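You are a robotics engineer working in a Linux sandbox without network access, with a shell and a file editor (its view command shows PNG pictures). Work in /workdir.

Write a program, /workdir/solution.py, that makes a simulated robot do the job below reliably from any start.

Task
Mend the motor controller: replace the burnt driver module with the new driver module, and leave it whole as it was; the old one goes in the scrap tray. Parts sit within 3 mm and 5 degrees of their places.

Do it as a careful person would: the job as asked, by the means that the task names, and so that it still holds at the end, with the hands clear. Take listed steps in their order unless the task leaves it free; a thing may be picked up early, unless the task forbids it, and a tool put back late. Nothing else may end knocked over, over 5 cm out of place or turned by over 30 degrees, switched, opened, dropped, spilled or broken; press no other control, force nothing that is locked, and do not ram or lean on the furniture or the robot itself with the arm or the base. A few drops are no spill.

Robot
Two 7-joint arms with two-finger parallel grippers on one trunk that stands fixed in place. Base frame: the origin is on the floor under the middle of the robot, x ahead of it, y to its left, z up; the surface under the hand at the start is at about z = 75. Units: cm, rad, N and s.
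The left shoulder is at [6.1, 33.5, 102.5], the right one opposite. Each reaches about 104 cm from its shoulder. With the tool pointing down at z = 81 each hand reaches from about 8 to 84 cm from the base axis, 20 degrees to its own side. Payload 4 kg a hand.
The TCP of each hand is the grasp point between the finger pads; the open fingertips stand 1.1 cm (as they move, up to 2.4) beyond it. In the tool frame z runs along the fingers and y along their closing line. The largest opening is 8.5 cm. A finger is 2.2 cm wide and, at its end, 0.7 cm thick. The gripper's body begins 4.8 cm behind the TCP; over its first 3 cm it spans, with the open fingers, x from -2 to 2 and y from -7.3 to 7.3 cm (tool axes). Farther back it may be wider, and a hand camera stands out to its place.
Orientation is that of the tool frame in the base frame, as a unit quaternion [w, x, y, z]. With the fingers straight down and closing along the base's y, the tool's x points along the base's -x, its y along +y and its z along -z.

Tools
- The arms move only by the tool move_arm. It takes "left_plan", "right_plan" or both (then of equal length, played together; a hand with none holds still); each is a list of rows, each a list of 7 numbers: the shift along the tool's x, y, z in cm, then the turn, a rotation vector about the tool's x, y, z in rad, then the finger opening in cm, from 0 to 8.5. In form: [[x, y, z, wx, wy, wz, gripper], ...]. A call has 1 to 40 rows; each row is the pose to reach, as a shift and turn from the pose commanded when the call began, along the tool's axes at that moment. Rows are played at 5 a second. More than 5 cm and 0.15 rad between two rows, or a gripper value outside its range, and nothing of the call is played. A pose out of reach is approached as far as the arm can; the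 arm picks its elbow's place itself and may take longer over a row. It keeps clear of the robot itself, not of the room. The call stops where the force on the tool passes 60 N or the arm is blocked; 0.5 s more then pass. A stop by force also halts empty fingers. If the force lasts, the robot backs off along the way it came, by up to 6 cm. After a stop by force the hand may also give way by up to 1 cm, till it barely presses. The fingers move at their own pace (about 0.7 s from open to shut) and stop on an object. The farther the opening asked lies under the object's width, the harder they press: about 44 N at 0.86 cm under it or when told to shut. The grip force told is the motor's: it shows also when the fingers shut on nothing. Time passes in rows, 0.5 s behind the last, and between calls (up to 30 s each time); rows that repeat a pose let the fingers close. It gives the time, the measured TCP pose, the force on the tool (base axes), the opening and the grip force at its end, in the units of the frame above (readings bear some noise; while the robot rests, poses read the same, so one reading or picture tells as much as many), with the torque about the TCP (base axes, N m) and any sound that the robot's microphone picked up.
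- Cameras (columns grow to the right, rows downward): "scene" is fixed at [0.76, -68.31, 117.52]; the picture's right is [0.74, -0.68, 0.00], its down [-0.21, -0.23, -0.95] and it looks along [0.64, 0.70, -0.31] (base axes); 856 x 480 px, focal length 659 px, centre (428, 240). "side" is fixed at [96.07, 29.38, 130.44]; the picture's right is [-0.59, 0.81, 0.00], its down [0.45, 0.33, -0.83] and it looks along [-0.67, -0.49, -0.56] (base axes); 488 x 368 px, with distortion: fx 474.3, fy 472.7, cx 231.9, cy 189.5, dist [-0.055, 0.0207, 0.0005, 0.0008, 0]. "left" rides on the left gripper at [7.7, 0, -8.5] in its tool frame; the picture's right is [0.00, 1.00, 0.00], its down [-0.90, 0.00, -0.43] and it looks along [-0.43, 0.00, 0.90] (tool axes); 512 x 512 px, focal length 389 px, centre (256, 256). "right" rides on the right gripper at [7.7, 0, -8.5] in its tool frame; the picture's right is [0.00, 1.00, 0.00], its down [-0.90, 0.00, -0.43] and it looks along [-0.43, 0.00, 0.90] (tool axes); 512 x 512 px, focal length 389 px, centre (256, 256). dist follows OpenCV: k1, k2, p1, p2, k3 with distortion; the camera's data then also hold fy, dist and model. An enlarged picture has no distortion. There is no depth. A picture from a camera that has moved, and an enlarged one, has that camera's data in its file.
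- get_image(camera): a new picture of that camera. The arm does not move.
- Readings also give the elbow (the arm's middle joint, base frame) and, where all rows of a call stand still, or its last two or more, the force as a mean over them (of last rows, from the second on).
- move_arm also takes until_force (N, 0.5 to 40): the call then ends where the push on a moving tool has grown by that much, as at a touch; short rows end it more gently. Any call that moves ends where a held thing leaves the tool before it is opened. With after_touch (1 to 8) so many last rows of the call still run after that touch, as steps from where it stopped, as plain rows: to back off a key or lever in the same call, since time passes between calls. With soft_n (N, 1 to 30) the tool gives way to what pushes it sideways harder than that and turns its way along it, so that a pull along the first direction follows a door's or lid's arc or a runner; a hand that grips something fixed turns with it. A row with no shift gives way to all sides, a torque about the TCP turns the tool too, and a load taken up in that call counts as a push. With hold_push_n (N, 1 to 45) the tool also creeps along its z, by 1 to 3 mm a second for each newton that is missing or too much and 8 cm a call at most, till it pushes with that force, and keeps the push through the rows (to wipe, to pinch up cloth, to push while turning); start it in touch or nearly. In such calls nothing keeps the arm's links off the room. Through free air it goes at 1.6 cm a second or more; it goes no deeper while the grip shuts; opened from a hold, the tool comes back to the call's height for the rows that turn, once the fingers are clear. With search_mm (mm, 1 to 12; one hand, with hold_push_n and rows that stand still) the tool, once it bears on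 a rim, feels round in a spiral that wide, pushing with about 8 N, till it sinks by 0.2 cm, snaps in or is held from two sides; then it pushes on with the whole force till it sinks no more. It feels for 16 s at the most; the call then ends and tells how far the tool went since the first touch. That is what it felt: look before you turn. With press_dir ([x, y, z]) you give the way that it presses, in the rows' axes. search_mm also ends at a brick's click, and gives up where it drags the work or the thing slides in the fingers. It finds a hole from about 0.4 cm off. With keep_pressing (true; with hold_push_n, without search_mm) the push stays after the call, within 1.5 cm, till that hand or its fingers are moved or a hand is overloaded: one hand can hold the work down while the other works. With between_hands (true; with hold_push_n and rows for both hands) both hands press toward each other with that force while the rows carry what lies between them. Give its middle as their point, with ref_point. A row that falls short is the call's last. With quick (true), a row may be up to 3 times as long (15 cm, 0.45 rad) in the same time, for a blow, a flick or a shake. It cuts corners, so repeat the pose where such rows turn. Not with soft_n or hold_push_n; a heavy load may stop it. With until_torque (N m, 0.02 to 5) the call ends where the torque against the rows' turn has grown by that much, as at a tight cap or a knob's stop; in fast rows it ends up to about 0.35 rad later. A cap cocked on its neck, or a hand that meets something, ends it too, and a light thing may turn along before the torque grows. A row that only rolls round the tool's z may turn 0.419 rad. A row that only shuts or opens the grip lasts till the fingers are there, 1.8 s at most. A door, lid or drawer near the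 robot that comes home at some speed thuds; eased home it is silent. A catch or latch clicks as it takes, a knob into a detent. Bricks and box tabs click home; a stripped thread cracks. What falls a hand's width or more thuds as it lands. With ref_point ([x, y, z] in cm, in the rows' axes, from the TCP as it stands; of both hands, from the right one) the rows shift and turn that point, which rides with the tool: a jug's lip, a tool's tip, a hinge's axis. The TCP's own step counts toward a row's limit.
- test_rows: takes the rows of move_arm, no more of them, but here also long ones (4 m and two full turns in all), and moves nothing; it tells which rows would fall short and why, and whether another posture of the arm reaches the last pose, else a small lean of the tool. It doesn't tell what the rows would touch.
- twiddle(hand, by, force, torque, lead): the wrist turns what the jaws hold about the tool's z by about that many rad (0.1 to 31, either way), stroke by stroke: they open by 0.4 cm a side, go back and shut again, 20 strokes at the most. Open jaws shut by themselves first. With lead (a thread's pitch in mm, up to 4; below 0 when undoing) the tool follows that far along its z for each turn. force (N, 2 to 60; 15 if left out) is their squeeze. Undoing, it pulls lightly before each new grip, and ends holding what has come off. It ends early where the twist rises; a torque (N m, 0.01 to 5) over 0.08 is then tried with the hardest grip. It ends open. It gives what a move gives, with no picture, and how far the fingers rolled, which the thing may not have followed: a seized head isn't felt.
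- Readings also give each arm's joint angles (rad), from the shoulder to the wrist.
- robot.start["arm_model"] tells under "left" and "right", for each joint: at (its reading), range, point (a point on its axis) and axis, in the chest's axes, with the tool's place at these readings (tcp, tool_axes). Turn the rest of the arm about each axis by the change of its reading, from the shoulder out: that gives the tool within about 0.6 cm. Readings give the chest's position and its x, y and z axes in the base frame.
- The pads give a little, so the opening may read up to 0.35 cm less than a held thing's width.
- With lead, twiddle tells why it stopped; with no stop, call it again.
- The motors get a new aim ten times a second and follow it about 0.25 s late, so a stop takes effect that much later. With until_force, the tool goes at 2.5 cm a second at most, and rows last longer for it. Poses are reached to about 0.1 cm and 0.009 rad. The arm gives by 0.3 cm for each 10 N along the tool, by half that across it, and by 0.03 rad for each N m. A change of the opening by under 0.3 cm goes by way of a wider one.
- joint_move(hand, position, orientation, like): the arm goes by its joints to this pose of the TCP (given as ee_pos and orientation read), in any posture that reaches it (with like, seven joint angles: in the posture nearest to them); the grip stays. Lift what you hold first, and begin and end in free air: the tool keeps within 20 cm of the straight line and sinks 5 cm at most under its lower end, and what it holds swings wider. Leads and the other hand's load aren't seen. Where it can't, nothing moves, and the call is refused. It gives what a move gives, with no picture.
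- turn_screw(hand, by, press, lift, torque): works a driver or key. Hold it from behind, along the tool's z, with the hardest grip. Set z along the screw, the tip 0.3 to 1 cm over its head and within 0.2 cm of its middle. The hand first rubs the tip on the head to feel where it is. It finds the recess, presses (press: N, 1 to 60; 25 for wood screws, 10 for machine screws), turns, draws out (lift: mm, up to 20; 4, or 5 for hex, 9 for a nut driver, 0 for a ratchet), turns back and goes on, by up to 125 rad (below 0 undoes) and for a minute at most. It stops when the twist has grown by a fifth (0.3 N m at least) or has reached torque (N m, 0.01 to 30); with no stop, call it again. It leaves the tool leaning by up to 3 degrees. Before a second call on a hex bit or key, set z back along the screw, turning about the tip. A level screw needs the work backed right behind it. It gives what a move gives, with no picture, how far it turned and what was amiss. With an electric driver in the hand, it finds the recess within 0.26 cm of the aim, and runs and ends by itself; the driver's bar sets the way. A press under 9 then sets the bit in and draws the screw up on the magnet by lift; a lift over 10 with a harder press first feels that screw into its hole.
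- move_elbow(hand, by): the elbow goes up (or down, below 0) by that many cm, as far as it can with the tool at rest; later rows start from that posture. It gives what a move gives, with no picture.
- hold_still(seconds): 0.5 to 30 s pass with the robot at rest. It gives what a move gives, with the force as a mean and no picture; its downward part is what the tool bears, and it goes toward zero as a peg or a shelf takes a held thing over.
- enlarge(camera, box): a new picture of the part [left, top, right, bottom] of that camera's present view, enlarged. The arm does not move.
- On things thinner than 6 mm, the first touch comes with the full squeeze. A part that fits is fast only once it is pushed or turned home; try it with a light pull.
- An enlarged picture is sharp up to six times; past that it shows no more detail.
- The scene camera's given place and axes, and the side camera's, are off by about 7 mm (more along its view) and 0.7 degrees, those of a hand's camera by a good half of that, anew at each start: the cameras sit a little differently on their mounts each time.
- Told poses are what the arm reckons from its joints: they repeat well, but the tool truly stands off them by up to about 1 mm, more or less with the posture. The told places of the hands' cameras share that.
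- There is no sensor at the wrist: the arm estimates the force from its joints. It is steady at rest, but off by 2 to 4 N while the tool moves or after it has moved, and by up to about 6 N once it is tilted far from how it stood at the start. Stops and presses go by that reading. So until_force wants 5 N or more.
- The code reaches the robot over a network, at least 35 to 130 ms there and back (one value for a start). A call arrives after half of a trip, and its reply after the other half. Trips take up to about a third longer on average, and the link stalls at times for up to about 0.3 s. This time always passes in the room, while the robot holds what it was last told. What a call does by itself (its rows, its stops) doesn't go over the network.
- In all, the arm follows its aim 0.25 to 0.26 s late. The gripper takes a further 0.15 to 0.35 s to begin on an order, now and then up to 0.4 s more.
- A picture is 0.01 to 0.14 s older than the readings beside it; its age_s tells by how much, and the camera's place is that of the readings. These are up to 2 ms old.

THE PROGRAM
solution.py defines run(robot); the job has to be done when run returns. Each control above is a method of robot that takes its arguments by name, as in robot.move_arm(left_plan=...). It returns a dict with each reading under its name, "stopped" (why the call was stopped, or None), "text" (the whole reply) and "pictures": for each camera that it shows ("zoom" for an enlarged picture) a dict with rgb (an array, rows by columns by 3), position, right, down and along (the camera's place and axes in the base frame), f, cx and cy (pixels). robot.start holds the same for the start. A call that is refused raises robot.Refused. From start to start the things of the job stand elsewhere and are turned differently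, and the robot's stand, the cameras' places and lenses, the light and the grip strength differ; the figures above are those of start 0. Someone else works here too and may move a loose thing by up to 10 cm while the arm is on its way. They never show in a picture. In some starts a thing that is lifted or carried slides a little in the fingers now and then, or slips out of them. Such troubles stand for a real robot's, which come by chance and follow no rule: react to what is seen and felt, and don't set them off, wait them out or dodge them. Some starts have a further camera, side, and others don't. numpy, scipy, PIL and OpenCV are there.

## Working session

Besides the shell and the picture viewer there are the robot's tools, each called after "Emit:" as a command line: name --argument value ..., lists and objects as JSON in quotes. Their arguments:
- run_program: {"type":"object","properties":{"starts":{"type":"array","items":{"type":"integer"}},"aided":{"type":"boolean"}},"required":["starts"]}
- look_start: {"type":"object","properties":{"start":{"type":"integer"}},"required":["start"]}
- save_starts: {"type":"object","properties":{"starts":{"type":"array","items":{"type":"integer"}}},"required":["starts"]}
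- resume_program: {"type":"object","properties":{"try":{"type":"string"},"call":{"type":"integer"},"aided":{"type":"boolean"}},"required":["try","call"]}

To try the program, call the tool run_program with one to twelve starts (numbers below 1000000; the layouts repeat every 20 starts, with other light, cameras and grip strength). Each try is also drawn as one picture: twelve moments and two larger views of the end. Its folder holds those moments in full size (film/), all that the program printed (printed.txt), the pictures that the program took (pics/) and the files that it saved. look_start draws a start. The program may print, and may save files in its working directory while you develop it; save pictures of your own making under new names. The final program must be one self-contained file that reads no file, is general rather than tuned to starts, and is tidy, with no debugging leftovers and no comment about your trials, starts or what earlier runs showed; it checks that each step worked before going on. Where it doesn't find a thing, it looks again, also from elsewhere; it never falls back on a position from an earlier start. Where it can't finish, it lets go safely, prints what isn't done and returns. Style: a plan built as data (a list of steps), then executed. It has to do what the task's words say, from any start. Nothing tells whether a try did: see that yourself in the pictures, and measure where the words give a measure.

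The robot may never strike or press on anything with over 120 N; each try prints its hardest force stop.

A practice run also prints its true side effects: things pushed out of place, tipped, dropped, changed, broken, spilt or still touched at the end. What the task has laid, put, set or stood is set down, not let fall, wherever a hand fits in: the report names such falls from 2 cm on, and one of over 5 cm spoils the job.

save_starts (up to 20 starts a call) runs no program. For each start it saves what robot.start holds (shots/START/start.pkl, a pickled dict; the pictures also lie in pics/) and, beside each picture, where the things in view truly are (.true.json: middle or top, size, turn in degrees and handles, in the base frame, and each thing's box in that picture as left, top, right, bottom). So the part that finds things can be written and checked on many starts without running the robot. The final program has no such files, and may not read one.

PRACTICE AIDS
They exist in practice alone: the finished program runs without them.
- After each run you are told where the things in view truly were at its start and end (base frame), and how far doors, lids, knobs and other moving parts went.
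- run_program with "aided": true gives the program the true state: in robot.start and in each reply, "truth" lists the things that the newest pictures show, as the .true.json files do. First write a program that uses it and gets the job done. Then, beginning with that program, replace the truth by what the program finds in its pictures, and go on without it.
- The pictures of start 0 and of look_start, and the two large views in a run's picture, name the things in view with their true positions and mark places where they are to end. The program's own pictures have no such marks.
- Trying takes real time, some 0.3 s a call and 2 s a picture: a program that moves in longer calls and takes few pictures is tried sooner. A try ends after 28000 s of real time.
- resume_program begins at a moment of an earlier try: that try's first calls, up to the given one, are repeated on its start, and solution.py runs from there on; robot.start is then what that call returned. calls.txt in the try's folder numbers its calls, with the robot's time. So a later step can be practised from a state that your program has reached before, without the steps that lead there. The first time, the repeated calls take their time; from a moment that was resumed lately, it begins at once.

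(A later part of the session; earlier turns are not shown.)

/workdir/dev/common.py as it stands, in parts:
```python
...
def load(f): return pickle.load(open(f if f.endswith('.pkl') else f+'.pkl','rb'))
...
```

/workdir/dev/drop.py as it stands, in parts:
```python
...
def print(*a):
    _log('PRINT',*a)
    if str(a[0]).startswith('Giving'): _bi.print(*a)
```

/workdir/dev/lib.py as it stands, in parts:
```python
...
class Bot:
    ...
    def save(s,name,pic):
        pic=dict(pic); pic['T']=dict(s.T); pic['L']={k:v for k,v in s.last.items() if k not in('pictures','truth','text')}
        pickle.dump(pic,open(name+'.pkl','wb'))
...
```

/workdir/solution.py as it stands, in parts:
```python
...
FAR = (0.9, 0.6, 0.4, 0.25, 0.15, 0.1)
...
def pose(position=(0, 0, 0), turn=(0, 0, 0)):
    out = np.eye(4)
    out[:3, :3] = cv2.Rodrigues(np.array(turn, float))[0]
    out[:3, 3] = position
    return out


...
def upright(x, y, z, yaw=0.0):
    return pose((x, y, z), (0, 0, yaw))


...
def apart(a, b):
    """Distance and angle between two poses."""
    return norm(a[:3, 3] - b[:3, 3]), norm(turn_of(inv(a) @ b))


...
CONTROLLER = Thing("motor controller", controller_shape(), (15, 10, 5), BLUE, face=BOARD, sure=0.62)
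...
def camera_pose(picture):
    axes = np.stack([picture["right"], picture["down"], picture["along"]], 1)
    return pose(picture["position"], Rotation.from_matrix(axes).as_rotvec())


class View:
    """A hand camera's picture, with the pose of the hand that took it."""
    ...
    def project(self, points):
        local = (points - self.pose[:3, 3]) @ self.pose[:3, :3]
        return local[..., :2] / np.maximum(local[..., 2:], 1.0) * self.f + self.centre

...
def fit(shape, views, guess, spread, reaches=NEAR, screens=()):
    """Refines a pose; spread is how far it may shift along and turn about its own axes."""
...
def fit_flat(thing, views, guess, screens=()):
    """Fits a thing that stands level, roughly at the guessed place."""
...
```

Emit:
run_program --starts '[310,311,312,313,314,315,316,317,318,319,320,321]'

```text
start 310: the program ran to its end; ended at 278 s after 179 calls; force stops 0; side effects: none; picture: runs/034_start310/film.png
truly, at the start (base frame, cm): heat sink middle [46.5, -1.5, 79.7], turned -90.0 degrees; new driver module middle [49.5, -22.9, 75.9], turned -76.0 degrees; clear guard middle [46.5, -1.5, 79.1], turned -90.0 degrees; burnt driver module middle [46.5, -1.5, 77.8], turned -90.0 degrees; scrap top [45.3, 14.3, 75.4], turned -59.0 degrees; scrap tray middle [45.3, 14.3, 76.0], turned -59.0 degrees; magnifying glass middle [67.0, 20.0, 75.9], turned -160.0 degrees; module pad middle [47.0, -15.0, 75.3], turned -90.0 degrees; motor controller middle [46.5, -1.5, 77.5], turned -90.0 degrees; debug plug middle [61.0, 47.0, 76.2], turned -90.0 degrees; knurled nut middle [67.0, 47.0, 75.7], turned -90.0 degrees; cross screwdriver middle [69.0, -11.5, 76.5], turned -175.0 degrees; controller board middle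 [67.0, -30.0, 75.8], turned -83.0 degrees; knurled nut middle [73.0, 47.0, 75.7], turned -90.0 degrees
truly, at the end (base frame, cm): heat sink middle [46.6, -1.5, 79.7], turned -90.0 degrees; new driver module middle [46.5, -1.6, 77.8], turned -90.0 degrees; clear guard middle [46.5, -1.5, 79.1], turned -90.0 degrees; burnt driver module middle [45.4, 14.3, 76.3], turned -90.0 degrees; scrap top [45.3, 14.4, 75.4], turned -59.0 degrees; solder wire dispenser middle [58.6, -42.7, 75.8], turned 2.0 degrees; debug plug middle [61.0, 47.0, 76.2], turned -90.0 degrees; scrap tray middle [45.3, 14.4, 76.0], turned -59.0 degrees; module pad middle [47.0, -15.0, 75.3], turned -90.0 degrees; knurled nut middle [67.0, 47.0, 75.7], turned -90.0 degrees; probe holder middle [63.0, 59.0, 76.9], turned -90.0 degrees; sensor board middle [67.0, -43.0, 75.6], turned -96.0 degrees; controller board middle [67.0, -30.0, 75.8], turned -83.0 degrees; magnifying glass middle [67.0, 20.0, 75.9], turned -160.0 degrees
truly, parts that move: extractor rotor turns from 0 (shut) to 360 (open) degrees: 0 at the start, 0 to 0 on the way, 0 at the end
Done: the clear guard aside on the bench.
Done: the heat sink aside on the bench.
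Done: the burnt driver module into the scrap tray.
Done: the new driver module onto its seat.
Trying again: the heat sink is no longer between the fingers.
Done: the heat sink onto its seat.
Done: the clear guard onto its seat.

start 311: the program ran to its end; ended at 239 s after 164 calls; force stops 0; side effects: none; picture: runs/034_start311/film.png
truly, at the start (base frame, cm): heat sink middle [46.5, -6.5, 79.7], turned -90.0 degrees; new driver module middle [58.1, -9.1, 75.9], turned -82.0 degrees; clear guard middle [46.5, -6.5, 79.1], turned -90.0 degrees; burnt driver module middle [46.5, -6.5, 77.8], turned -90.0 degrees; scrap top [44.9, 12.2, 75.4], turned -98.0 degrees; scrap tray middle [44.9, 12.2, 76.0], turned -98.0 degrees; magnifying glass middle [67.0, 15.0, 75.9], turned -160.0 degrees; module pad middle [47.0, -20.0, 75.3], turned -90.0 degrees; motor controller middle [46.5, -6.5, 77.5], turned -90.0 degrees; debug plug middle [61.0, 42.0, 76.2], turned -90.0 degrees; controller board middle [67.0, -35.0, 75.8], turned -83.0 degrees; cross screwdriver middle [69.0, -16.5, 76.5], turned -175.0 degrees; knurled nut middle [67.0, 42.0, 75.7], turned -90.0 degrees; black needle probe middle [60.9, 48.6, 78.3], turned -90.0 degrees; antistatic brush middle [77.2, -24.0, 75.6], turned -172.0 degrees; solder wire dispenser middle [58.5, -47.8, 75.8], turned 2.0 degrees
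truly, at the end (base frame, cm): heat sink middle [46.3, -6.6, 79.7], turned -90.0 degrees; new driver module middle [46.3, -6.5, 77.8], turned -90.0 degrees; clear guard middle [46.3, -6.6, 79.1], turned -90.0 degrees; burnt driver module middle [44.9, 12.2, 76.3], turned -90.0 degrees; scrap top [44.9, 12.2, 75.4], turned -98.0 degrees; black needle probe middle [60.9, 48.6, 78.3], turned -90.0 degrees; yellow needle probe middle [60.9, 52.2, 78.3], turned -90.0 degrees; debug plug middle [61.0, 42.0, 76.2], turned -90.0 degrees; module pad middle [47.0, -20.0, 75.3], turned -90.0 degrees; solder wire dispenser middle [58.5, -47.8, 75.8], turned 2.0 degrees; red needle probe middle [60.9, 55.8, 78.3], turned -90.0 degrees; green needle probe middle [65.1, 48.6, 78.3], turned -90.0 degrees; yellow needle probe middle [65.1, 52.2, 78.3], turned -90.0 degrees; white needle probe middle [60.9, 59.4, 78.3], turned -90.0 degrees; probe holder middle [63.0, 54.0, 76.9], turned -90.0 degrees; red needle probe middle [65.1, 55.8, 78.3], turned -90.0 degrees
Done: the clear guard aside on the bench.
Done: the heat sink aside on the bench.
Done: the burnt driver module into the scrap tray.
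Done: the new driver module onto its seat.
Done: the heat sink onto its seat.
Done: the clear guard onto its seat.

start 312: the program ran to its end; ended at 305 s after 192 calls; force stops 0; side effects: none; picture: runs/034_start312/film.png
truly, at the start (base frame, cm): heat sink middle [46.5, -6.5, 79.7], turned -90.0 degrees; new driver module middle [58.6, -8.5, 75.9], turned -175.0 degrees; clear guard middle [46.5, -6.5, 79.1], turned -90.0 degrees; burnt driver module middle [46.5, -6.5, 77.8], turned -90.0 degrees; scrap top [47.1, 8.7, 75.4], turned -107.0 degrees; scrap tray middle [47.1, 8.7, 76.0], turned -107.0 degrees; magnifying glass middle [67.0, 15.0, 75.9], turned -160.0 degrees; debug plug middle [61.0, 42.0, 76.2], turned -90.0 degrees; module pad middle [47.0, -20.0, 75.3], turned -90.0 degrees; motor controller middle [46.5, -6.5, 77.5], turned -90.0 degrees; knurled nut middle [67.0, 42.0, 75.7], turned -90.0 degrees; black needle probe middle [60.9, 48.6, 78.3], turned -90.0 degrees; green needle probe middle [65.1, 48.6, 78.3], turned -90.0 degrees; yellow needle probe middle [60.9, 52.2, 78.3], turned -90.0 degrees; knurled nut middle [73.0, 42.0, 75.7], turned -90.0 degrees; yellow needle probe middle [65.1, 52.2, 78.3], turned -90.0 degrees
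truly, at the end (base frame, cm): heat sink middle [46.6, -6.5, 79.7], turned -90.0 degrees; new driver module middle [46.6, -6.6, 77.8], turned -90.0 degrees; clear guard middle [46.6, -6.6, 79.1], turned -90.0 degrees; burnt driver module middle [47.2, 8.6, 76.3], turned -90.0 degrees; scrap top [47.1, 8.7, 75.4], turned -107.0 degrees; black needle probe middle [60.9, 48.6, 78.3], turned -90.0 degrees; yellow needle probe middle [60.9, 52.2, 78.3], turned -90.0 degrees; module pad middle [47.0, -20.0, 75.3], turned -90.0 degrees; debug plug middle [61.0, 42.0, 76.2], turned -90.0 degrees; solder wire dispenser middle [58.5, -47.8, 75.8], turned 2.0 degrees; red needle probe middle [60.9, 55.8, 78.3], turned -90.0 degrees; green needle probe middle [65.1, 48.6, 78.3], turned -90.0 degrees; yellow needle probe middle [65.1, 52.2, 78.3], turned -90.0 degrees; white needle probe middle [60.9, 59.4, 78.3], turned -90.0 degrees; probe holder middle [63.0, 54.0, 76.9], turned -90.0 degrees; red needle probe middle [65.1, 55.8, 78.3], turned -90.0 degrees
Done: the clear guard aside on the bench.
Done: the heat sink aside on the bench.
Done: the burnt driver module into the scrap tray.
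Trying again: the new driver module has slipped from the fingers.
Done: the new driver module onto its seat.
Done: the heat sink onto its seat.
Done: the clear guard onto its seat.

start 313: the program ran to its end; ended at 279 s after 190 calls; force stops 0; side effects: none; picture: runs/034_start313/film.png
truly, at the start (base frame, cm): heat sink middle [46.5, 8.5, 79.7], turned -90.0 degrees; new driver module middle [32.9, 0.2, 75.9], turned -108.0 degrees; clear guard middle [46.5, 8.5, 79.1], turned -90.0 degrees; burnt driver module middle [46.5, 8.5, 77.8], turned -90.0 degrees; scrap top [44.4, 26.8, 75.4], turned -91.0 degrees; module pad middle [47.0, -5.0, 75.3], turned -90.0 degrees; controller board middle [67.0, -20.0, 75.8], turned -83.0 degrees; cross screwdriver middle [69.0, -1.5, 76.5], turned -175.0 degrees; motor controller middle [46.5, 8.5, 77.5], turned -90.0 degrees; scrap tray middle [44.4, 26.8, 76.0], turned -91.0 degrees; antistatic brush middle [77.2, -9.0, 75.6], turned -172.0 degrees; magnifying glass middle [67.0, 30.0, 75.9], turned -160.0 degrees; solder wire dispenser middle [58.6, -32.7, 75.8], turned 2.0 degrees; sensor board middle [67.0, -33.0, 75.6], turned -96.0 degrees; debug plug middle [61.0, 57.0, 76.2], turned -90.0 degrees; fume extractor switch middle [80.3, -36.3, 88.3], turned to -12.0 degrees (shut -12.0, open 12.0)
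truly, at the end (base frame, cm): heat sink middle [46.4, 8.5, 79.7], turned -90.0 degrees; new driver module middle [46.4, 8.5, 77.8], turned -90.0 degrees; clear guard middle [46.4, 8.5, 79.1], turned -90.0 degrees; burnt driver module middle [44.4, 26.3, 76.3], turned -89.0 degrees; scrap top [44.4, 26.8, 75.4], turned -91.0 degrees; scrap tray middle [44.4, 26.8, 76.0], turned -91.0 degrees; solder wire dispenser middle [58.6, -32.7, 75.8], turned 2.0 degrees; magnifying glass middle [67.0, 30.0, 75.9], turned -160.0 degrees; sensor board middle [67.0, -33.0, 75.6], turned -96.0 degrees; motor controller middle [46.4, 8.5, 77.5], turned -90.0 degrees
truly, parts that move: fume extractor switch turns from -12 (shut) to 12 (open) degrees: -12 at the start, -12 to -12 on the way, -12 at the end; extractor rotor turns from 0 (shut) to 360 (open) degrees: 0 at the start, 0 to 0 on the way, 0 at the end
Done: the clear guard aside on the bench.
Done: the heat sink aside on the bench.
Done: the burnt driver module into the scrap tray.
Done: the new driver module onto its seat.
Done: the heat sink onto its seat.
Done: the clear guard onto its seat.

start 314: the program ran to its end; ended at 267 s after 173 calls; force stops 0; side effects: none; picture: runs/034_start314/film.png
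truly, at the start (base frame, cm): heat sink middle [46.5, -11.5, 79.7], turned -90.0 degrees; new driver module middle [56.5, -35.0, 75.9], turned 15.0 degrees; clear guard middle [46.5, -11.5, 79.1], turned -90.0 degrees; burnt driver module middle [46.5, -11.5, 77.8], turned -90.0 degrees; scrap top [49.7, 5.8, 75.4], turned -87.0 degrees; scrap tray middle [49.7, 5.8, 76.0], turned -87.0 degrees; motor controller middle [46.5, -11.5, 77.5], turned -90.0 degrees; magnifying glass middle [67.0, 10.0, 75.9], turned -160.0 degrees; module pad middle [47.0, -25.0, 75.3], turned -90.0 degrees; solder wire dispenser middle [58.5, -52.8, 75.8], turned 2.0 degrees; controller board middle [67.0, -40.0, 75.8], turned -83.0 degrees; debug plug middle [61.0, 37.0, 76.2], turned -90.0 degrees
truly, at the end (base frame, cm): heat sink middle [46.4, -11.6, 79.7], turned -90.0 degrees; new driver module middle [46.4, -11.6, 77.8], turned -90.0 degrees; clear guard middle [46.4, -11.6, 79.1], turned -91.0 degrees; burnt driver module middle [49.7, 6.2, 76.3], turned -91.0 degrees; scrap top [49.7, 5.8, 75.4], turned -87.0 degrees; module pad middle [47.0, -25.0, 75.3], turned -90.0 degrees; black needle probe middle [60.9, 43.6, 78.3], turned -90.0 degrees; yellow needle probe middle [60.9, 47.2, 78.3], turned -90.0 degrees; red needle probe middle [60.9, 50.8, 78.3], turned -90.0 degrees; debug plug middle [61.0, 37.0, 76.2], turned -90.0 degrees; white needle probe middle [60.9, 54.4, 78.3], turned -90.0 degrees; green needle probe middle [65.1, 43.6, 78.3], turned -90.0 degrees; yellow needle probe middle [65.1, 47.2, 78.3], turned -90.0 degrees; probe holder middle [63.0, 49.0, 76.9], turned -90.0 degrees; red needle probe middle [65.1, 50.8, 78.3], turned -90.0 degrees; solder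 wire dispenser middle [58.5, -52.8, 75.8], turned 2.0 degrees
truly, parts that move: extractor rotor turns from 0 (shut) to 360 (open) degrees: 0 at the start, 0 to 0 on the way, 0 at the end; fume extractor switch turns from -12 (shut) to 12 (open) degrees: -12 at the start, -12 to -12 on the way, -12 at the end
Done: the clear guard aside on the bench.
Done: the heat sink aside on the bench.
Done: the burnt driver module into the scrap tray.
Done: the new driver module onto its seat.
Done: the heat sink onto its seat.
Done: the clear guard onto its seat.

start 315: the program ran to its end; ended at 468 s after 259 calls; force stops 0; side effects: none; picture: runs/034_start315/film.png
truly, at the start (base frame, cm): heat sink middle [61.5, -6.5, 79.7], turned -90.0 degrees; new driver module middle [70.6, -9.5, 75.9], turned -164.0 degrees; clear guard middle [61.5, -6.5, 79.1], turned -90.0 degrees; burnt driver module middle [61.5, -6.5, 77.8], turned -90.0 degrees; scrap top [57.0, 8.2, 75.4], turned -75.0 degrees; scrap tray middle [57.0, 8.2, 76.0], turned -75.0 degrees; module pad middle [62.0, -20.0, 75.3], turned -90.0 degrees; motor controller middle [61.5, -6.5, 77.5], turned -90.0 degrees
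truly, at the end (base frame, cm): heat sink middle [61.5, -6.5, 79.7], turned -90.0 degrees; new driver module middle [61.4, -6.5, 77.8], turned -90.0 degrees; clear guard middle [61.4, -6.5, 79.1], turned -90.0 degrees; burnt driver module middle [57.1, 8.2, 76.3], turned -90.0 degrees; scrap top [57.0, 8.2, 75.4], turned -75.0 degrees; module pad middle [62.0, -20.0, 75.3], turned -90.0 degrees
truly, parts that move: extractor rotor turns from 0 (shut) to 360 (open) degrees: 0 at the start, 0 to 0 on the way, 0 at the end
Done: the clear guard aside on the bench.
Done: the heat sink aside on the bench.
Done: the burnt driver module into the scrap tray.
Done: the new driver module onto its seat.
Done: the heat sink onto its seat.
Trying again: stopped in row 7 (right hand): the held thing left the tool.
Done: the clear guard onto its seat.

start 316: the program ran to its end; ended at 316 s after 190 calls; force stops 0; side effects: none; picture: runs/034_start316/film.png
truly, at the start (base frame, cm): heat sink middle [56.5, -11.5, 79.7], turned -90.0 degrees; new driver module middle [64.3, -24.7, 75.9], turned 103.0 degrees; clear guard middle [56.5, -11.5, 79.1], turned -90.0 degrees; burnt driver module middle [56.5, -11.5, 77.8], turned -90.0 degrees; scrap top [53.9, 4.8, 75.4], turned -111.0 degrees; scrap tray middle [53.9, 4.8, 76.0], turned -111.0 degrees; magnifying glass middle [77.0, 10.0, 75.9], turned -160.0 degrees; module pad middle [57.0, -25.0, 75.3], turned -90.0 degrees; motor controller middle [56.5, -11.5, 77.5], turned -90.0 degrees; debug plug middle [71.0, 37.0, 76.2], turned -90.0 degrees; black needle probe middle [70.9, 43.6, 78.3], turned -90.0 degrees; knurled nut middle [77.0, 37.0, 75.7], turned -90.0 degrees; green needle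 probe middle [75.1, 43.6, 78.3], turned -90.0 degrees; yellow needle probe middle [70.9, 47.2, 78.3], turned -90.0 degrees
truly, at the end (base frame, cm): heat sink middle [56.4, -11.6, 79.7], turned -90.0 degrees; new driver module middle [56.4, -11.6, 77.8], turned -90.0 degrees; clear guard middle [56.4, -11.6, 79.1], turned -90.0 degrees; burnt driver module middle [54.0, 4.7, 76.3], turned -90.0 degrees; scrap top [53.9, 4.8, 75.4], turned -111.0 degrees; module pad middle [57.0, -25.0, 75.3], turned -90.0 degrees; black needle probe middle [70.9, 43.6, 78.3], turned -90.0 degrees; yellow needle probe middle [70.9, 47.2, 78.3], turned -90.0 degrees; red needle probe middle [70.9, 50.8, 78.3], turned -90.0 degrees; debug plug middle [71.0, 37.0, 76.2], turned -90.0 degrees; white needle probe middle [70.9, 54.4, 78.3], turned -90.0 degrees; motor controller middle [56.4, -11.6, 77.5], turned -90.0 degrees
Done: the clear guard aside on the bench.
Done: the heat sink aside on the bench.
Done: the burnt driver module into the scrap tray.
Trying again: stopped in row 8 (right hand): the held thing left the tool.
Done: the new driver module onto its seat.
Done: the heat sink onto its seat.
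Done: the clear guard onto its seat.

start 317: the program ran to its end; ended at 242 s after 174 calls; force stops 0; side effects: none; picture: runs/034_start317/film.png
truly, at the start (base frame, cm): heat sink middle [46.5, -6.5, 79.7], turned -90.0 degrees; new driver module middle [65.8, -3.6, 75.9], turned 67.0 degrees; clear guard middle [46.5, -6.5, 79.1], turned -90.0 degrees; burnt driver module middle [46.5, -6.5, 77.8], turned -90.0 degrees; scrap top [38.6, 9.1, 75.4], turned -68.0 degrees; scrap tray middle [38.6, 9.1, 76.0], turned -68.0 degrees; module pad middle [47.0, -20.0, 75.3], turned -90.0 degrees; motor controller middle [46.5, -6.5, 77.5], turned -90.0 degrees; magnifying glass middle [67.0, 15.0, 75.9], turned -160.0 degrees; debug plug middle [61.0, 42.0, 76.2], turned -90.0 degrees; cross screwdriver middle [69.0, -16.5, 76.5], turned -175.0 degrees; controller board middle [67.0, -35.0, 75.8], turned -83.0 degrees
truly, at the end (base frame, cm): heat sink middle [46.5, -6.6, 79.7], turned -90.0 degrees; new driver module middle [46.4, -6.5, 77.8], turned -90.0 degrees; clear guard middle [46.4, -6.6, 79.1], turned -90.0 degrees; burnt driver module middle [38.6, 9.0, 76.3], turned -90.0 degrees; scrap top [38.6, 9.1, 75.4], turned -68.0 degrees; black needle probe middle [60.9, 48.6, 78.3], turned -90.0 degrees; yellow needle probe middle [60.9, 52.2, 78.3], turned -90.0 degrees; debug plug middle [61.0, 42.0, 76.2], turned -90.0 degrees; module pad middle [47.0, -20.0, 75.3], turned -90.0 degrees; solder wire dispenser middle [58.5, -47.8, 75.8], turned 2.0 degrees; green needle probe middle [65.1, 48.6, 78.3], turned -90.0 degrees; probe holder middle [63.0, 54.0, 76.9], turned -90.0 degrees; knurled nut middle [67.0, 42.0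, 75.7], turned -90.0 degrees; controller board middle [67.0, -35.0, 75.8], turned -83.0 degrees; scrap tray middle [38.6, 9.1, 76.0], turned -68.0 degrees; sensor board middle [67.0, -48.0, 75.6], turned -96.0 degrees
Done: the clear guard aside on the bench.
Done: the heat sink aside on the bench.
Done: the burnt driver module into the scrap tray.
Done: the new driver module onto its seat.
Done: the heat sink onto its seat.
Done: the clear guard onto its seat.

start 318: the program ran to its end; ended at 279 s after 186 calls; force stops 0; side effects: none; picture: runs/034_start318/film.png
truly, at the start (base frame, cm): heat sink middle [46.5, 8.5, 79.7], turned -90.0 degrees; new driver module middle [60.9, 13.0, 75.9], turned 29.0 degrees; clear guard middle [46.5, 8.5, 79.1], turned -90.0 degrees; burnt driver module middle [46.5, 8.5, 77.8], turned -90.0 degrees; scrap top [46.9, 26.4, 75.4], turned -85.0 degrees; module pad middle [47.0, -5.0, 75.3], turned -90.0 degrees; motor controller middle [46.5, 8.5, 77.5], turned -90.0 degrees; scrap tray middle [46.9, 26.4, 76.0], turned -85.0 degrees; magnifying glass middle [67.0, 30.0, 75.9], turned -160.0 degrees; cross screwdriver middle [69.0, -1.5, 76.5], turned -175.0 degrees
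truly, at the end (base frame, cm): heat sink middle [46.5, 8.5, 79.7], turned -90.0 degrees; new driver module middle [46.5, 8.5, 77.8], turned -90.0 degrees; clear guard middle [46.5, 8.5, 79.1], turned -90.0 degrees; burnt driver module middle [47.0, 26.0, 76.3], turned -90.0 degrees; scrap top [46.9, 26.4, 75.4], turned -85.0 degrees; scrap tray middle [46.9, 26.4, 76.0], turned -85.0 degrees; solder wire dispenser middle [58.5, -32.8, 75.8], turned 2.0 degrees; debug plug middle [61.0, 57.0, 76.2], turned -90.0 degrees; magnifying glass middle [67.0, 30.0, 75.9], turned -160.0 degrees; sensor board middle [67.0, -33.0, 75.6], turned -96.0 degrees; motor controller middle [46.5, 8.5, 77.5], turned -90.0 degrees; knurled nut middle [67.0, 57.0, 75.7], turned -90.0 degrees
truly, parts that move: fume extractor switch turns from -12 (shut) to 12 (open) degrees: -12 at the start, -12 to -12 on the way, -12 at the end; extractor rotor turns from 0 (shut) to 360 (open) degrees: 0 at the start, 0 to 0 on the way, 0 at the end
Done: the clear guard aside on the bench.
Done: the heat sink aside on the bench.
Done: the burnt driver module into the scrap tray.
Done: the new driver module onto its seat.
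Done: the heat sink onto its seat.
Done: the clear guard onto its seat.

start 319: the program ran to its end; ended at 269 s after 184 calls; force stops 0; side effects: none; picture: runs/034_start319/film.png
truly, at the start (base frame, cm): heat sink middle [51.5, -1.5, 79.7], turned -90.0 degrees; new driver module middle [44.4, -16.9, 75.9], turned -87.0 degrees; clear guard middle [51.5, -1.5, 79.1], turned -90.0 degrees; burnt driver module middle [51.5, -1.5, 77.8], turned -90.0 degrees; scrap top [50.0, 17.2, 75.4], turned -76.0 degrees; scrap tray middle [50.0, 17.2, 76.0], turned -76.0 degrees; module pad middle [52.0, -15.0, 75.3], turned -90.0 degrees; motor controller middle [51.5, -1.5, 77.5], turned -90.0 degrees; magnifying glass middle [72.0, 20.0, 75.9], turned -160.0 degrees; controller board middle [72.0, -30.0, 75.8], turned -83.0 degrees; cross screwdriver middle [74.0, -11.5, 76.5], turned -175.0 degrees; solder wire dispenser middle [63.5, -42.8, 75.8], turned 2.0 degrees; debug plug middle [66.0, 47.0, 76.2], turned -90.0 degrees; antistatic brush middle [82.2, -19.0, 75.6], turned -172.0 degrees; sensor board middle [72.0, -43.0, 75.6], turned -96.0 degrees; knurled nut middle [72.0, 47.0, 75.7], turned -90.0 degrees
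truly, at the end (base frame, cm): heat sink middle [51.5, -1.4, 79.7], turned -90.0 degrees; new driver module middle [51.4, -1.5, 77.8], turned -91.0 degrees; clear guard middle [51.4, -1.5, 79.1], turned -90.0 degrees; burnt driver module middle [50.0, 17.3, 76.3], turned -91.0 degrees; scrap top [50.0, 17.1, 75.4], turned -76.0 degrees; scrap tray middle [50.0, 17.1, 76.0], turned -76.0 degrees; solder wire dispenser middle [63.5, -42.8, 75.8], turned 2.0 degrees; black needle probe middle [65.9, 53.6, 78.3], turned -90.0 degrees; debug plug middle [66.0, 47.0, 76.2], turned -90.0 degrees; module pad middle [52.0, -15.0, 75.3], turned -90.0 degrees
Done: the clear guard aside on the bench.
Done: the heat sink aside on the bench.
Done: the burnt driver module into the scrap tray.
Done: the new driver module onto its seat.
Done: the heat sink onto its seat.
Done: the clear guard onto its seat.

start 320: the program ran to its end; ended at 316 s after 176 calls; force stops 0; side effects: none; picture: runs/034_start320/film.png
truly, at the start (base frame, cm): heat sink middle [51.5, -6.5, 79.7], turned -90.0 degrees; new driver module middle [59.9, -29.6, 75.9], turned -176.0 degrees; clear guard middle [51.5, -6.5, 79.1], turned -90.0 degrees; burnt driver module middle [51.5, -6.5, 77.8], turned -90.0 degrees; scrap top [47.1, 7.9, 75.4], turned -101.0 degrees; scrap tray middle [47.1, 7.9, 76.0], turned -101.0 degrees; module pad middle [52.0, -20.0, 75.3], turned -90.0 degrees; motor controller middle [51.5, -6.5, 77.5], turned -90.0 degrees; magnifying glass middle [72.0, 15.0, 75.9], turned -160.0 degrees; controller board middle [72.0, -35.0, 75.8], turned -83.0 degrees; cross screwdriver middle [74.0, -16.5, 76.5], turned -175.0 degrees; solder wire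 dispenser middle [63.5, -47.8, 75.8], turned 2.0 degrees
truly, at the end (base frame, cm): heat sink middle [51.5, -6.6, 79.7], turned -90.0 degrees; new driver module middle [51.5, -6.6, 77.8], turned -91.0 degrees; clear guard middle [51.5, -6.6, 79.1], turned -90.0 degrees; burnt driver module middle [47.0, 7.9, 76.3], turned -90.0 degrees; scrap top [47.1, 8.0, 75.4], turned -101.0 degrees; module pad middle [52.0, -20.0, 75.3], turned -90.0 degrees; black needle probe middle [65.9, 48.6, 78.3], turned -90.0 degrees; yellow needle probe middle [65.9, 52.2, 78.3], turned -90.0 degrees; debug plug middle [66.0, 42.0, 76.2], turned -90.0 degrees; solder wire dispenser middle [63.5, -47.8, 75.8], turned 2.0 degrees; red needle probe middle [65.9, 55.8, 78.3], turned -90.0 degrees; green needle probe middle [70.1, 48.6, 78.3], turned -90.0 degrees; white needle probe middle [65.9, 59.4, 78.3], turned -90.0 degrees; yellow needle probe middle [70.1, 52.2, 78.3], turned -90.0 degrees; probe holder middle [68.0, 54.0, 76.9], turned -90.0 degrees; red needle probe middle [70.1, 55.8, 78.3], turned -90.0 degrees
Trying again: the clear guard has slipped from the fingers.
Done: the clear guard aside on the bench.
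Done: the heat sink aside on the bench.
Done: the burnt driver module into the scrap tray.
Done: the new driver module onto its seat.
Done: the heat sink onto its seat.
Done: the clear guard onto its seat.

start 321: the program ran to its end; ended at 319 s after 197 calls; force stops 0; side effects: none; picture: runs/034_start321/film.png
truly, at the start (base frame, cm): heat sink middle [51.5, -1.5, 79.7], turned -90.0 degrees; new driver module middle [59.4, -13.6, 75.9], turned -51.0 degrees; clear guard middle [51.5, -1.5, 79.1], turned -90.0 degrees; burnt driver module middle [51.5, -1.5, 77.8], turned -90.0 degrees; scrap top [49.4, 17.7, 75.4], turned -82.0 degrees; module pad middle [52.0, -15.0, 75.3], turned -90.0 degrees; motor controller middle [51.5, -1.5, 77.5], turned -90.0 degrees; scrap tray middle [49.4, 17.7, 76.0], turned -82.0 degrees; cross screwdriver middle [74.0, -11.5, 76.5], turned -175.0 degrees; controller board middle [72.0, -30.0, 75.8], turned -83.0 degrees; antistatic brush middle [82.2, -19.0, 75.6], turned -172.0 degrees; solder wire dispenser middle [63.5, -42.8, 75.8], turned 2.0 degrees; magnifying glass middle [72.0, 20.0, 75.9], turned -160.0 degrees; sensor board middle [72.0, -43.0, 75.6], turned -96.0 degrees
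truly, at the end (base frame, cm): heat sink middle [51.2, -1.5, 79.7], turned -90.0 degrees; new driver module middle [51.2, -1.6, 77.8], turned -90.0 degrees; clear guard middle [51.2, -1.5, 79.1], turned -90.0 degrees; burnt driver module middle [49.5, 17.3, 76.3], turned -90.0 degrees; scrap top [49.4, 17.7, 75.4], turned -82.0 degrees; scrap tray middle [49.4, 17.7, 76.0], turned -82.0 degrees; solder wire dispenser middle [63.5, -42.8, 75.8], turned 2.0 degrees; black needle probe middle [65.9, 53.6, 78.3], turned -90.0 degrees; debug plug middle [66.0, 47.0, 76.2], turned -90.0 degrees; module pad middle [52.0, -15.0, 75.3], turned -90.0 degrees; yellow needle probe middle [65.9, 57.2, 78.3], turned -90.0 degrees; red needle probe middle [65.9, 60.8, 78.3], turned -90.0 degrees; green needle probe middle [70.1, 53.6, 78.3], turned -90.0 degrees; yellow needle probe middle [70.1, 57.2, 78.3], turned -90.0 degrees
truly, parts that move: extractor rotor turns from 0 (shut) to 360 (open) degrees: 0 at the start, 0 to 0 on the way, 0 at the end
Done: the clear guard aside on the bench.
Done: the heat sink aside on the bench.
Done: the burnt driver module into the scrap tray.
Trying again: the new driver module is no longer between the fingers.
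Done: the new driver module onto its seat.
Done: the heat sink onto its seat.
Done: the clear guard onto its seat.
```

View /workdir/runs/034_start321/film.png

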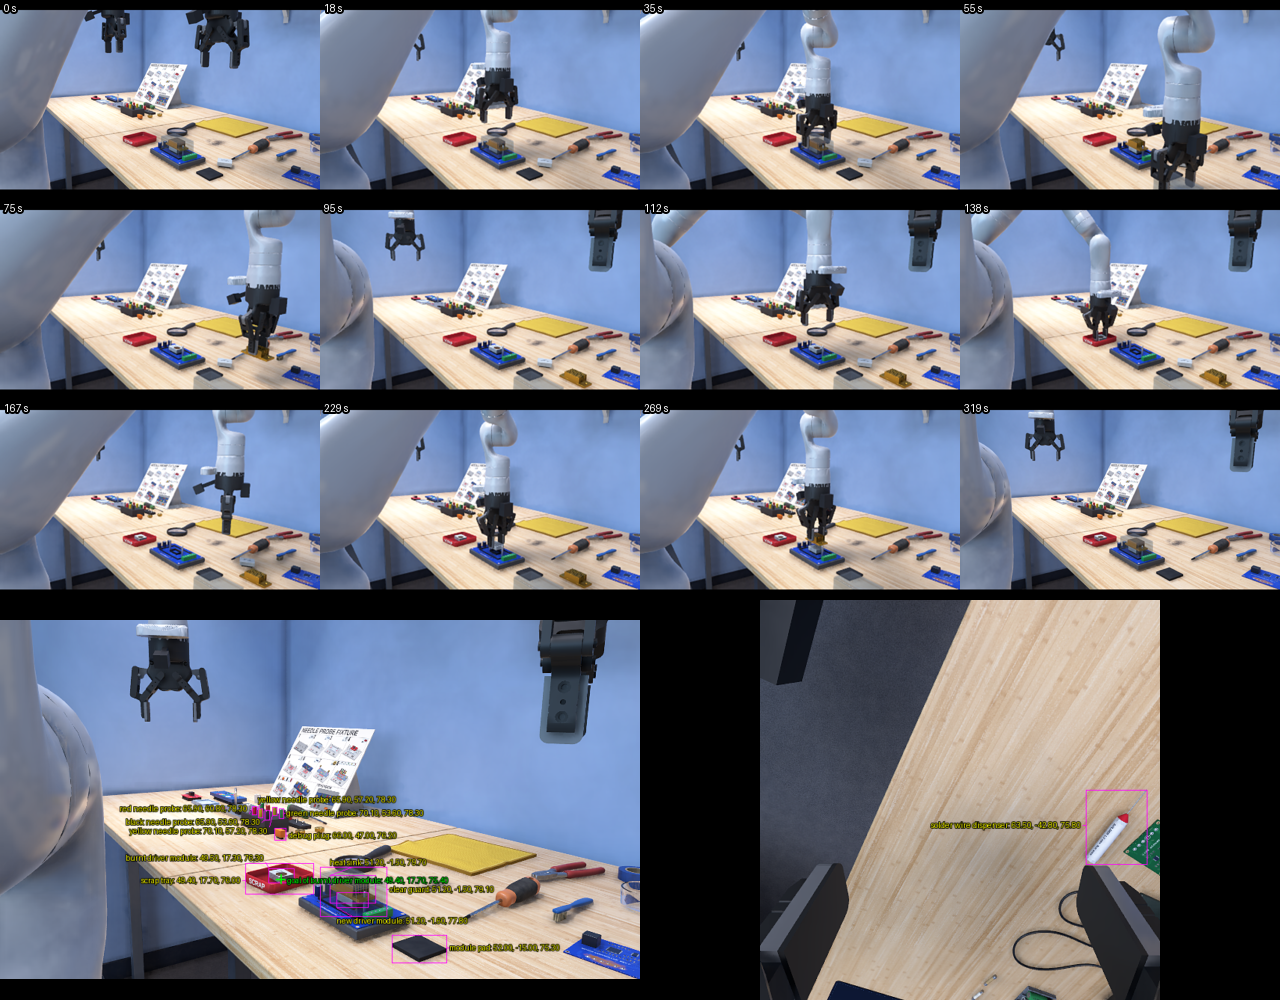

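View /workdir/runs/034_start315/film.png

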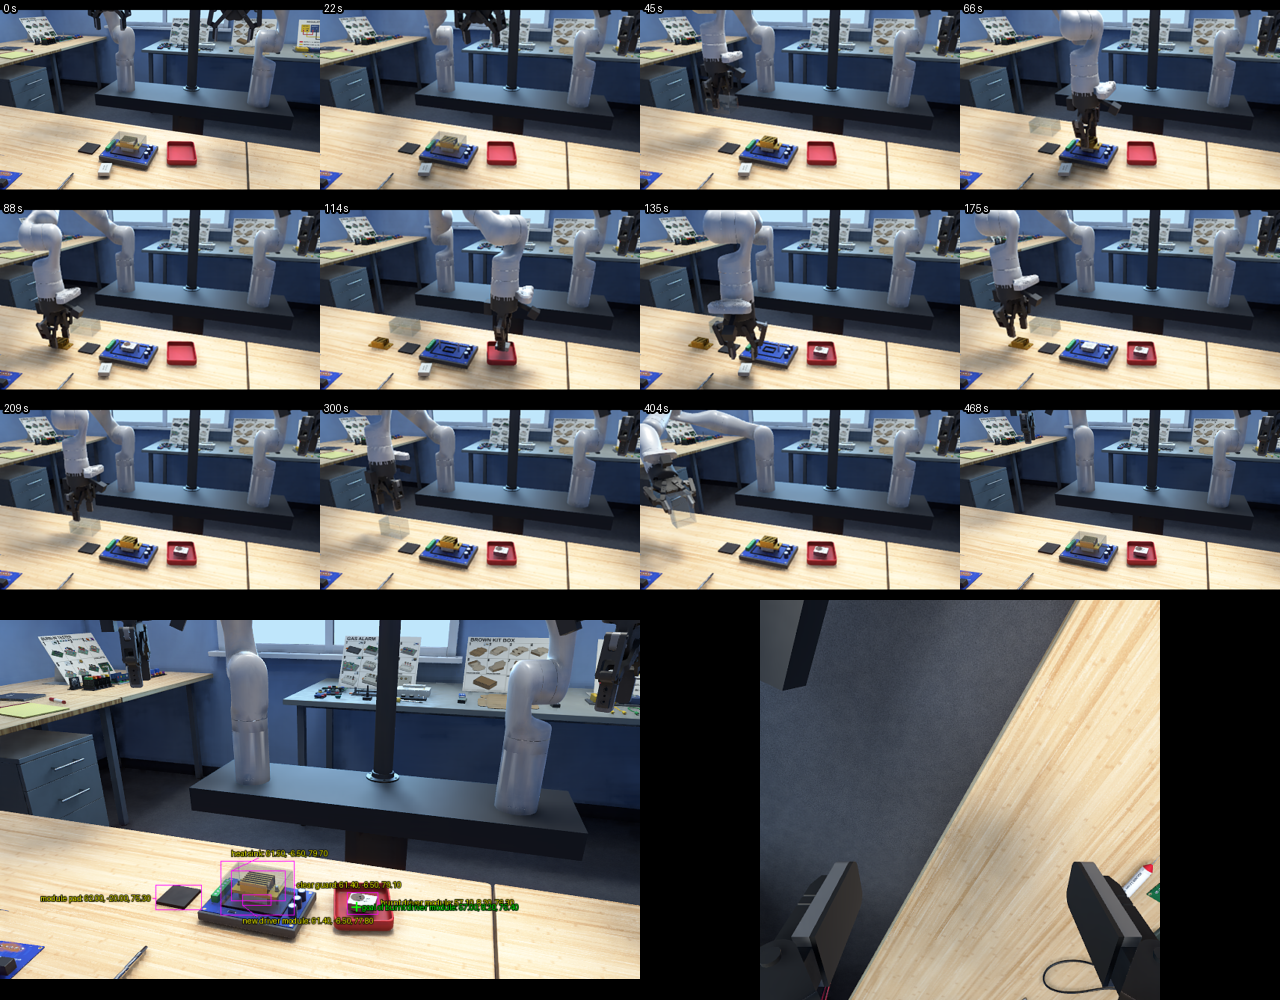

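```bash
cd /workdir; ls runs/034_start321 runs/034_start321/film; cp -r src dev/src_034; cp solution.py dev/solution_034.py; for d in runs/034_*; do echo $d $(cat $d/*.txt | grep -o "motor controller middle[^;]*" | tail -2 | tr '\n' '|'); done
```

```text
runs/034_start321:
calls.txt
film
film.png
pics
printed.txt
solution.py

runs/034_start321/film:
00_0s.png
01_18s.png
02_35s.png
03_55s.png
04_75s.png
05_95s.png
06_112s.png
07_138s.png
08_167s.png
09_229s.png
10_269s.png
11_319s.png
runs/034_start310
runs/034_start311
runs/034_start312
runs/034_start313
runs/034_start314
runs/034_start315
runs/034_start316
runs/034_start317
runs/034_start318
runs/034_start319
runs/034_start320
runs/034_start321
```

```bash
cd /workdir && ls runs/034_start321/pics | tail -8; tail -12 runs/034_start321/calls.txt | cut -c1-200; cat runs/034_start321/pics/$(ls runs/034_start321/pics | grep json | tail -1) | head -c 900
```

```text
215_right.json
215_right.png
217_right.json
217_right.png
220_right.json
220_right.png
227_right.json
227_right.png
186 300.0 s get_image
187 303.5 s move_arm
188 303.6 s get_image
189 305.5 s move_arm
190 306.5 s move_arm
191 309.4 s move_arm
192 311.0 s move_arm
193 312.6 s move_arm
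194 314.5 s move_arm
195 314.6 s get_image
196 316.2 s move_arm
197 319.3 s move_arm
{"position": [51.21, 6.18, 95.4], "right": [1.0, 0.002, -0.0015], "down": [0.0024, -0.9, 0.4361], "along": [-0.0006, -0.4361, -0.9], "f": 388.9, "cx": 256.0, "cy": 256.0, "age_s": 0.024}
```

```bash
cd /workdir && cat > dev/endcheck.py <<'E'
import sys, json, glob, math, numpy as np
sys.path.insert(0,'/workdir')
import solution as S
from PIL import Image
tiles=[]
for d in sys.argv[1:]:
    f=sorted(glob.glob(d+'/pics/*.json'))[-1]
    p=json.load(open(f)); p['rgb']=np.array(Image.open(f[:-4]+'png').convert('RGB'))
    cam=S.camera_pose(p)
    lens=np.eye(4); lens[:3,3]=(7.7,0,-8.5); lens[:3,:3]=np.array([[0,1,0],[-0.9,0,-0.436],[-0.436,0,0.9]]).T
    tool=cam@np.linalg.inv(lens)
    v=S.View(p,np.eye(4),tool,8.5)
    c,sc=S.fit_flat(S.CONTROLLER,[v],S.upright(*tool[:2,3],75,-math.pi/2))
    c,sc=S.fit(S.CONTROLLER.shape,[v],c,S.FREE)
    out=f'{d[-12:]} ctrl {sc:.2f}'
    for t in (S.SINK,S.GUARD):
        seat=c@S.pose((0,0,t.seat))
        fr,s=S.fit(t.shape,[v],seat,S.FLAT,S.FAR[2:],[(S.CONTROLLER.shape,c)])
        dist,ang=S.apart(fr,seat)
        out+=f' | {t.name} {10*dist:.1f} mm {math.degrees(ang):.1f} deg ({s:.2f})'
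    print(out)
    m=v.project(c[:3,3]+(0,0,3)).astype(int)
    tiles.append(np.array(Image.fromarray(p['rgb']).crop((m[0]-150,m[1]-170,m[0]+150,m[1]+150))))
while len(tiles)%4: tiles.append(tiles[0]*0)
Image.fromarray(np.vstack([np.hstack(tiles[i:i+4]) for i in range(0,len(tiles),4)])).save('/tmp/ends.png')
E
python dev/endcheck.py runs/034_*
```

```text
034_start310 ctrl 0.92 | heat sink 0.7 mm 0.1 deg (0.88) | clear guard 0.4 mm 0.1 deg (0.69)
034_start311 ctrl 0.91 | heat sink 0.3 mm 0.1 deg (0.89) | clear guard 0.2 mm 0.2 deg (0.72)
034_start312 ctrl 0.97 | heat sink 0.6 mm 0.0 deg (0.90) | clear guard 0.3 mm 0.2 deg (0.68)
034_start313 ctrl 0.97 | heat sink 0.5 mm 0.5 deg (0.88) | clear guard 0.3 mm 0.2 deg (0.70)
034_start314 ctrl 0.96 | heat sink 0.1 mm 0.1 deg (0.88) | clear guard 0.3 mm 0.5 deg (0.64)
034_start315 ctrl 0.90 | heat sink 0.7 mm 0.1 deg (0.91) | clear guard 0.3 mm 0.1 deg (0.71)
034_start316 ctrl 0.91 | heat sink 0.3 mm 0.5 deg (0.87) | clear guard 0.2 mm 0.5 deg (0.72)
034_start317 ctrl 0.97 | heat sink 0.6 mm 0.2 deg (0.88) | clear guard 0.3 mm 0.2 deg (0.65)
034_start318 ctrl 0.97 | heat sink 0.2 mm 0.2 deg (0.87) | clear guard 0.3 mm 0.1 deg (0.62)
034_start319 ctrl 0.91 | heat sink 0.7 mm 0.0 deg (0.87) | clear guard 0.3 mm 0.3 deg (0.73)
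034_start320 ctrl 0.97 | heat sink 0.6 mm 0.1 deg (0.89) | clear guard 0.3 mm 0.2 deg (0.71)
034_start321 ctrl 0.97 | heat sink 0.5 mm 0.3 deg (0.91) | clear guard 0.3 mm 0.3 deg (0.74)
```

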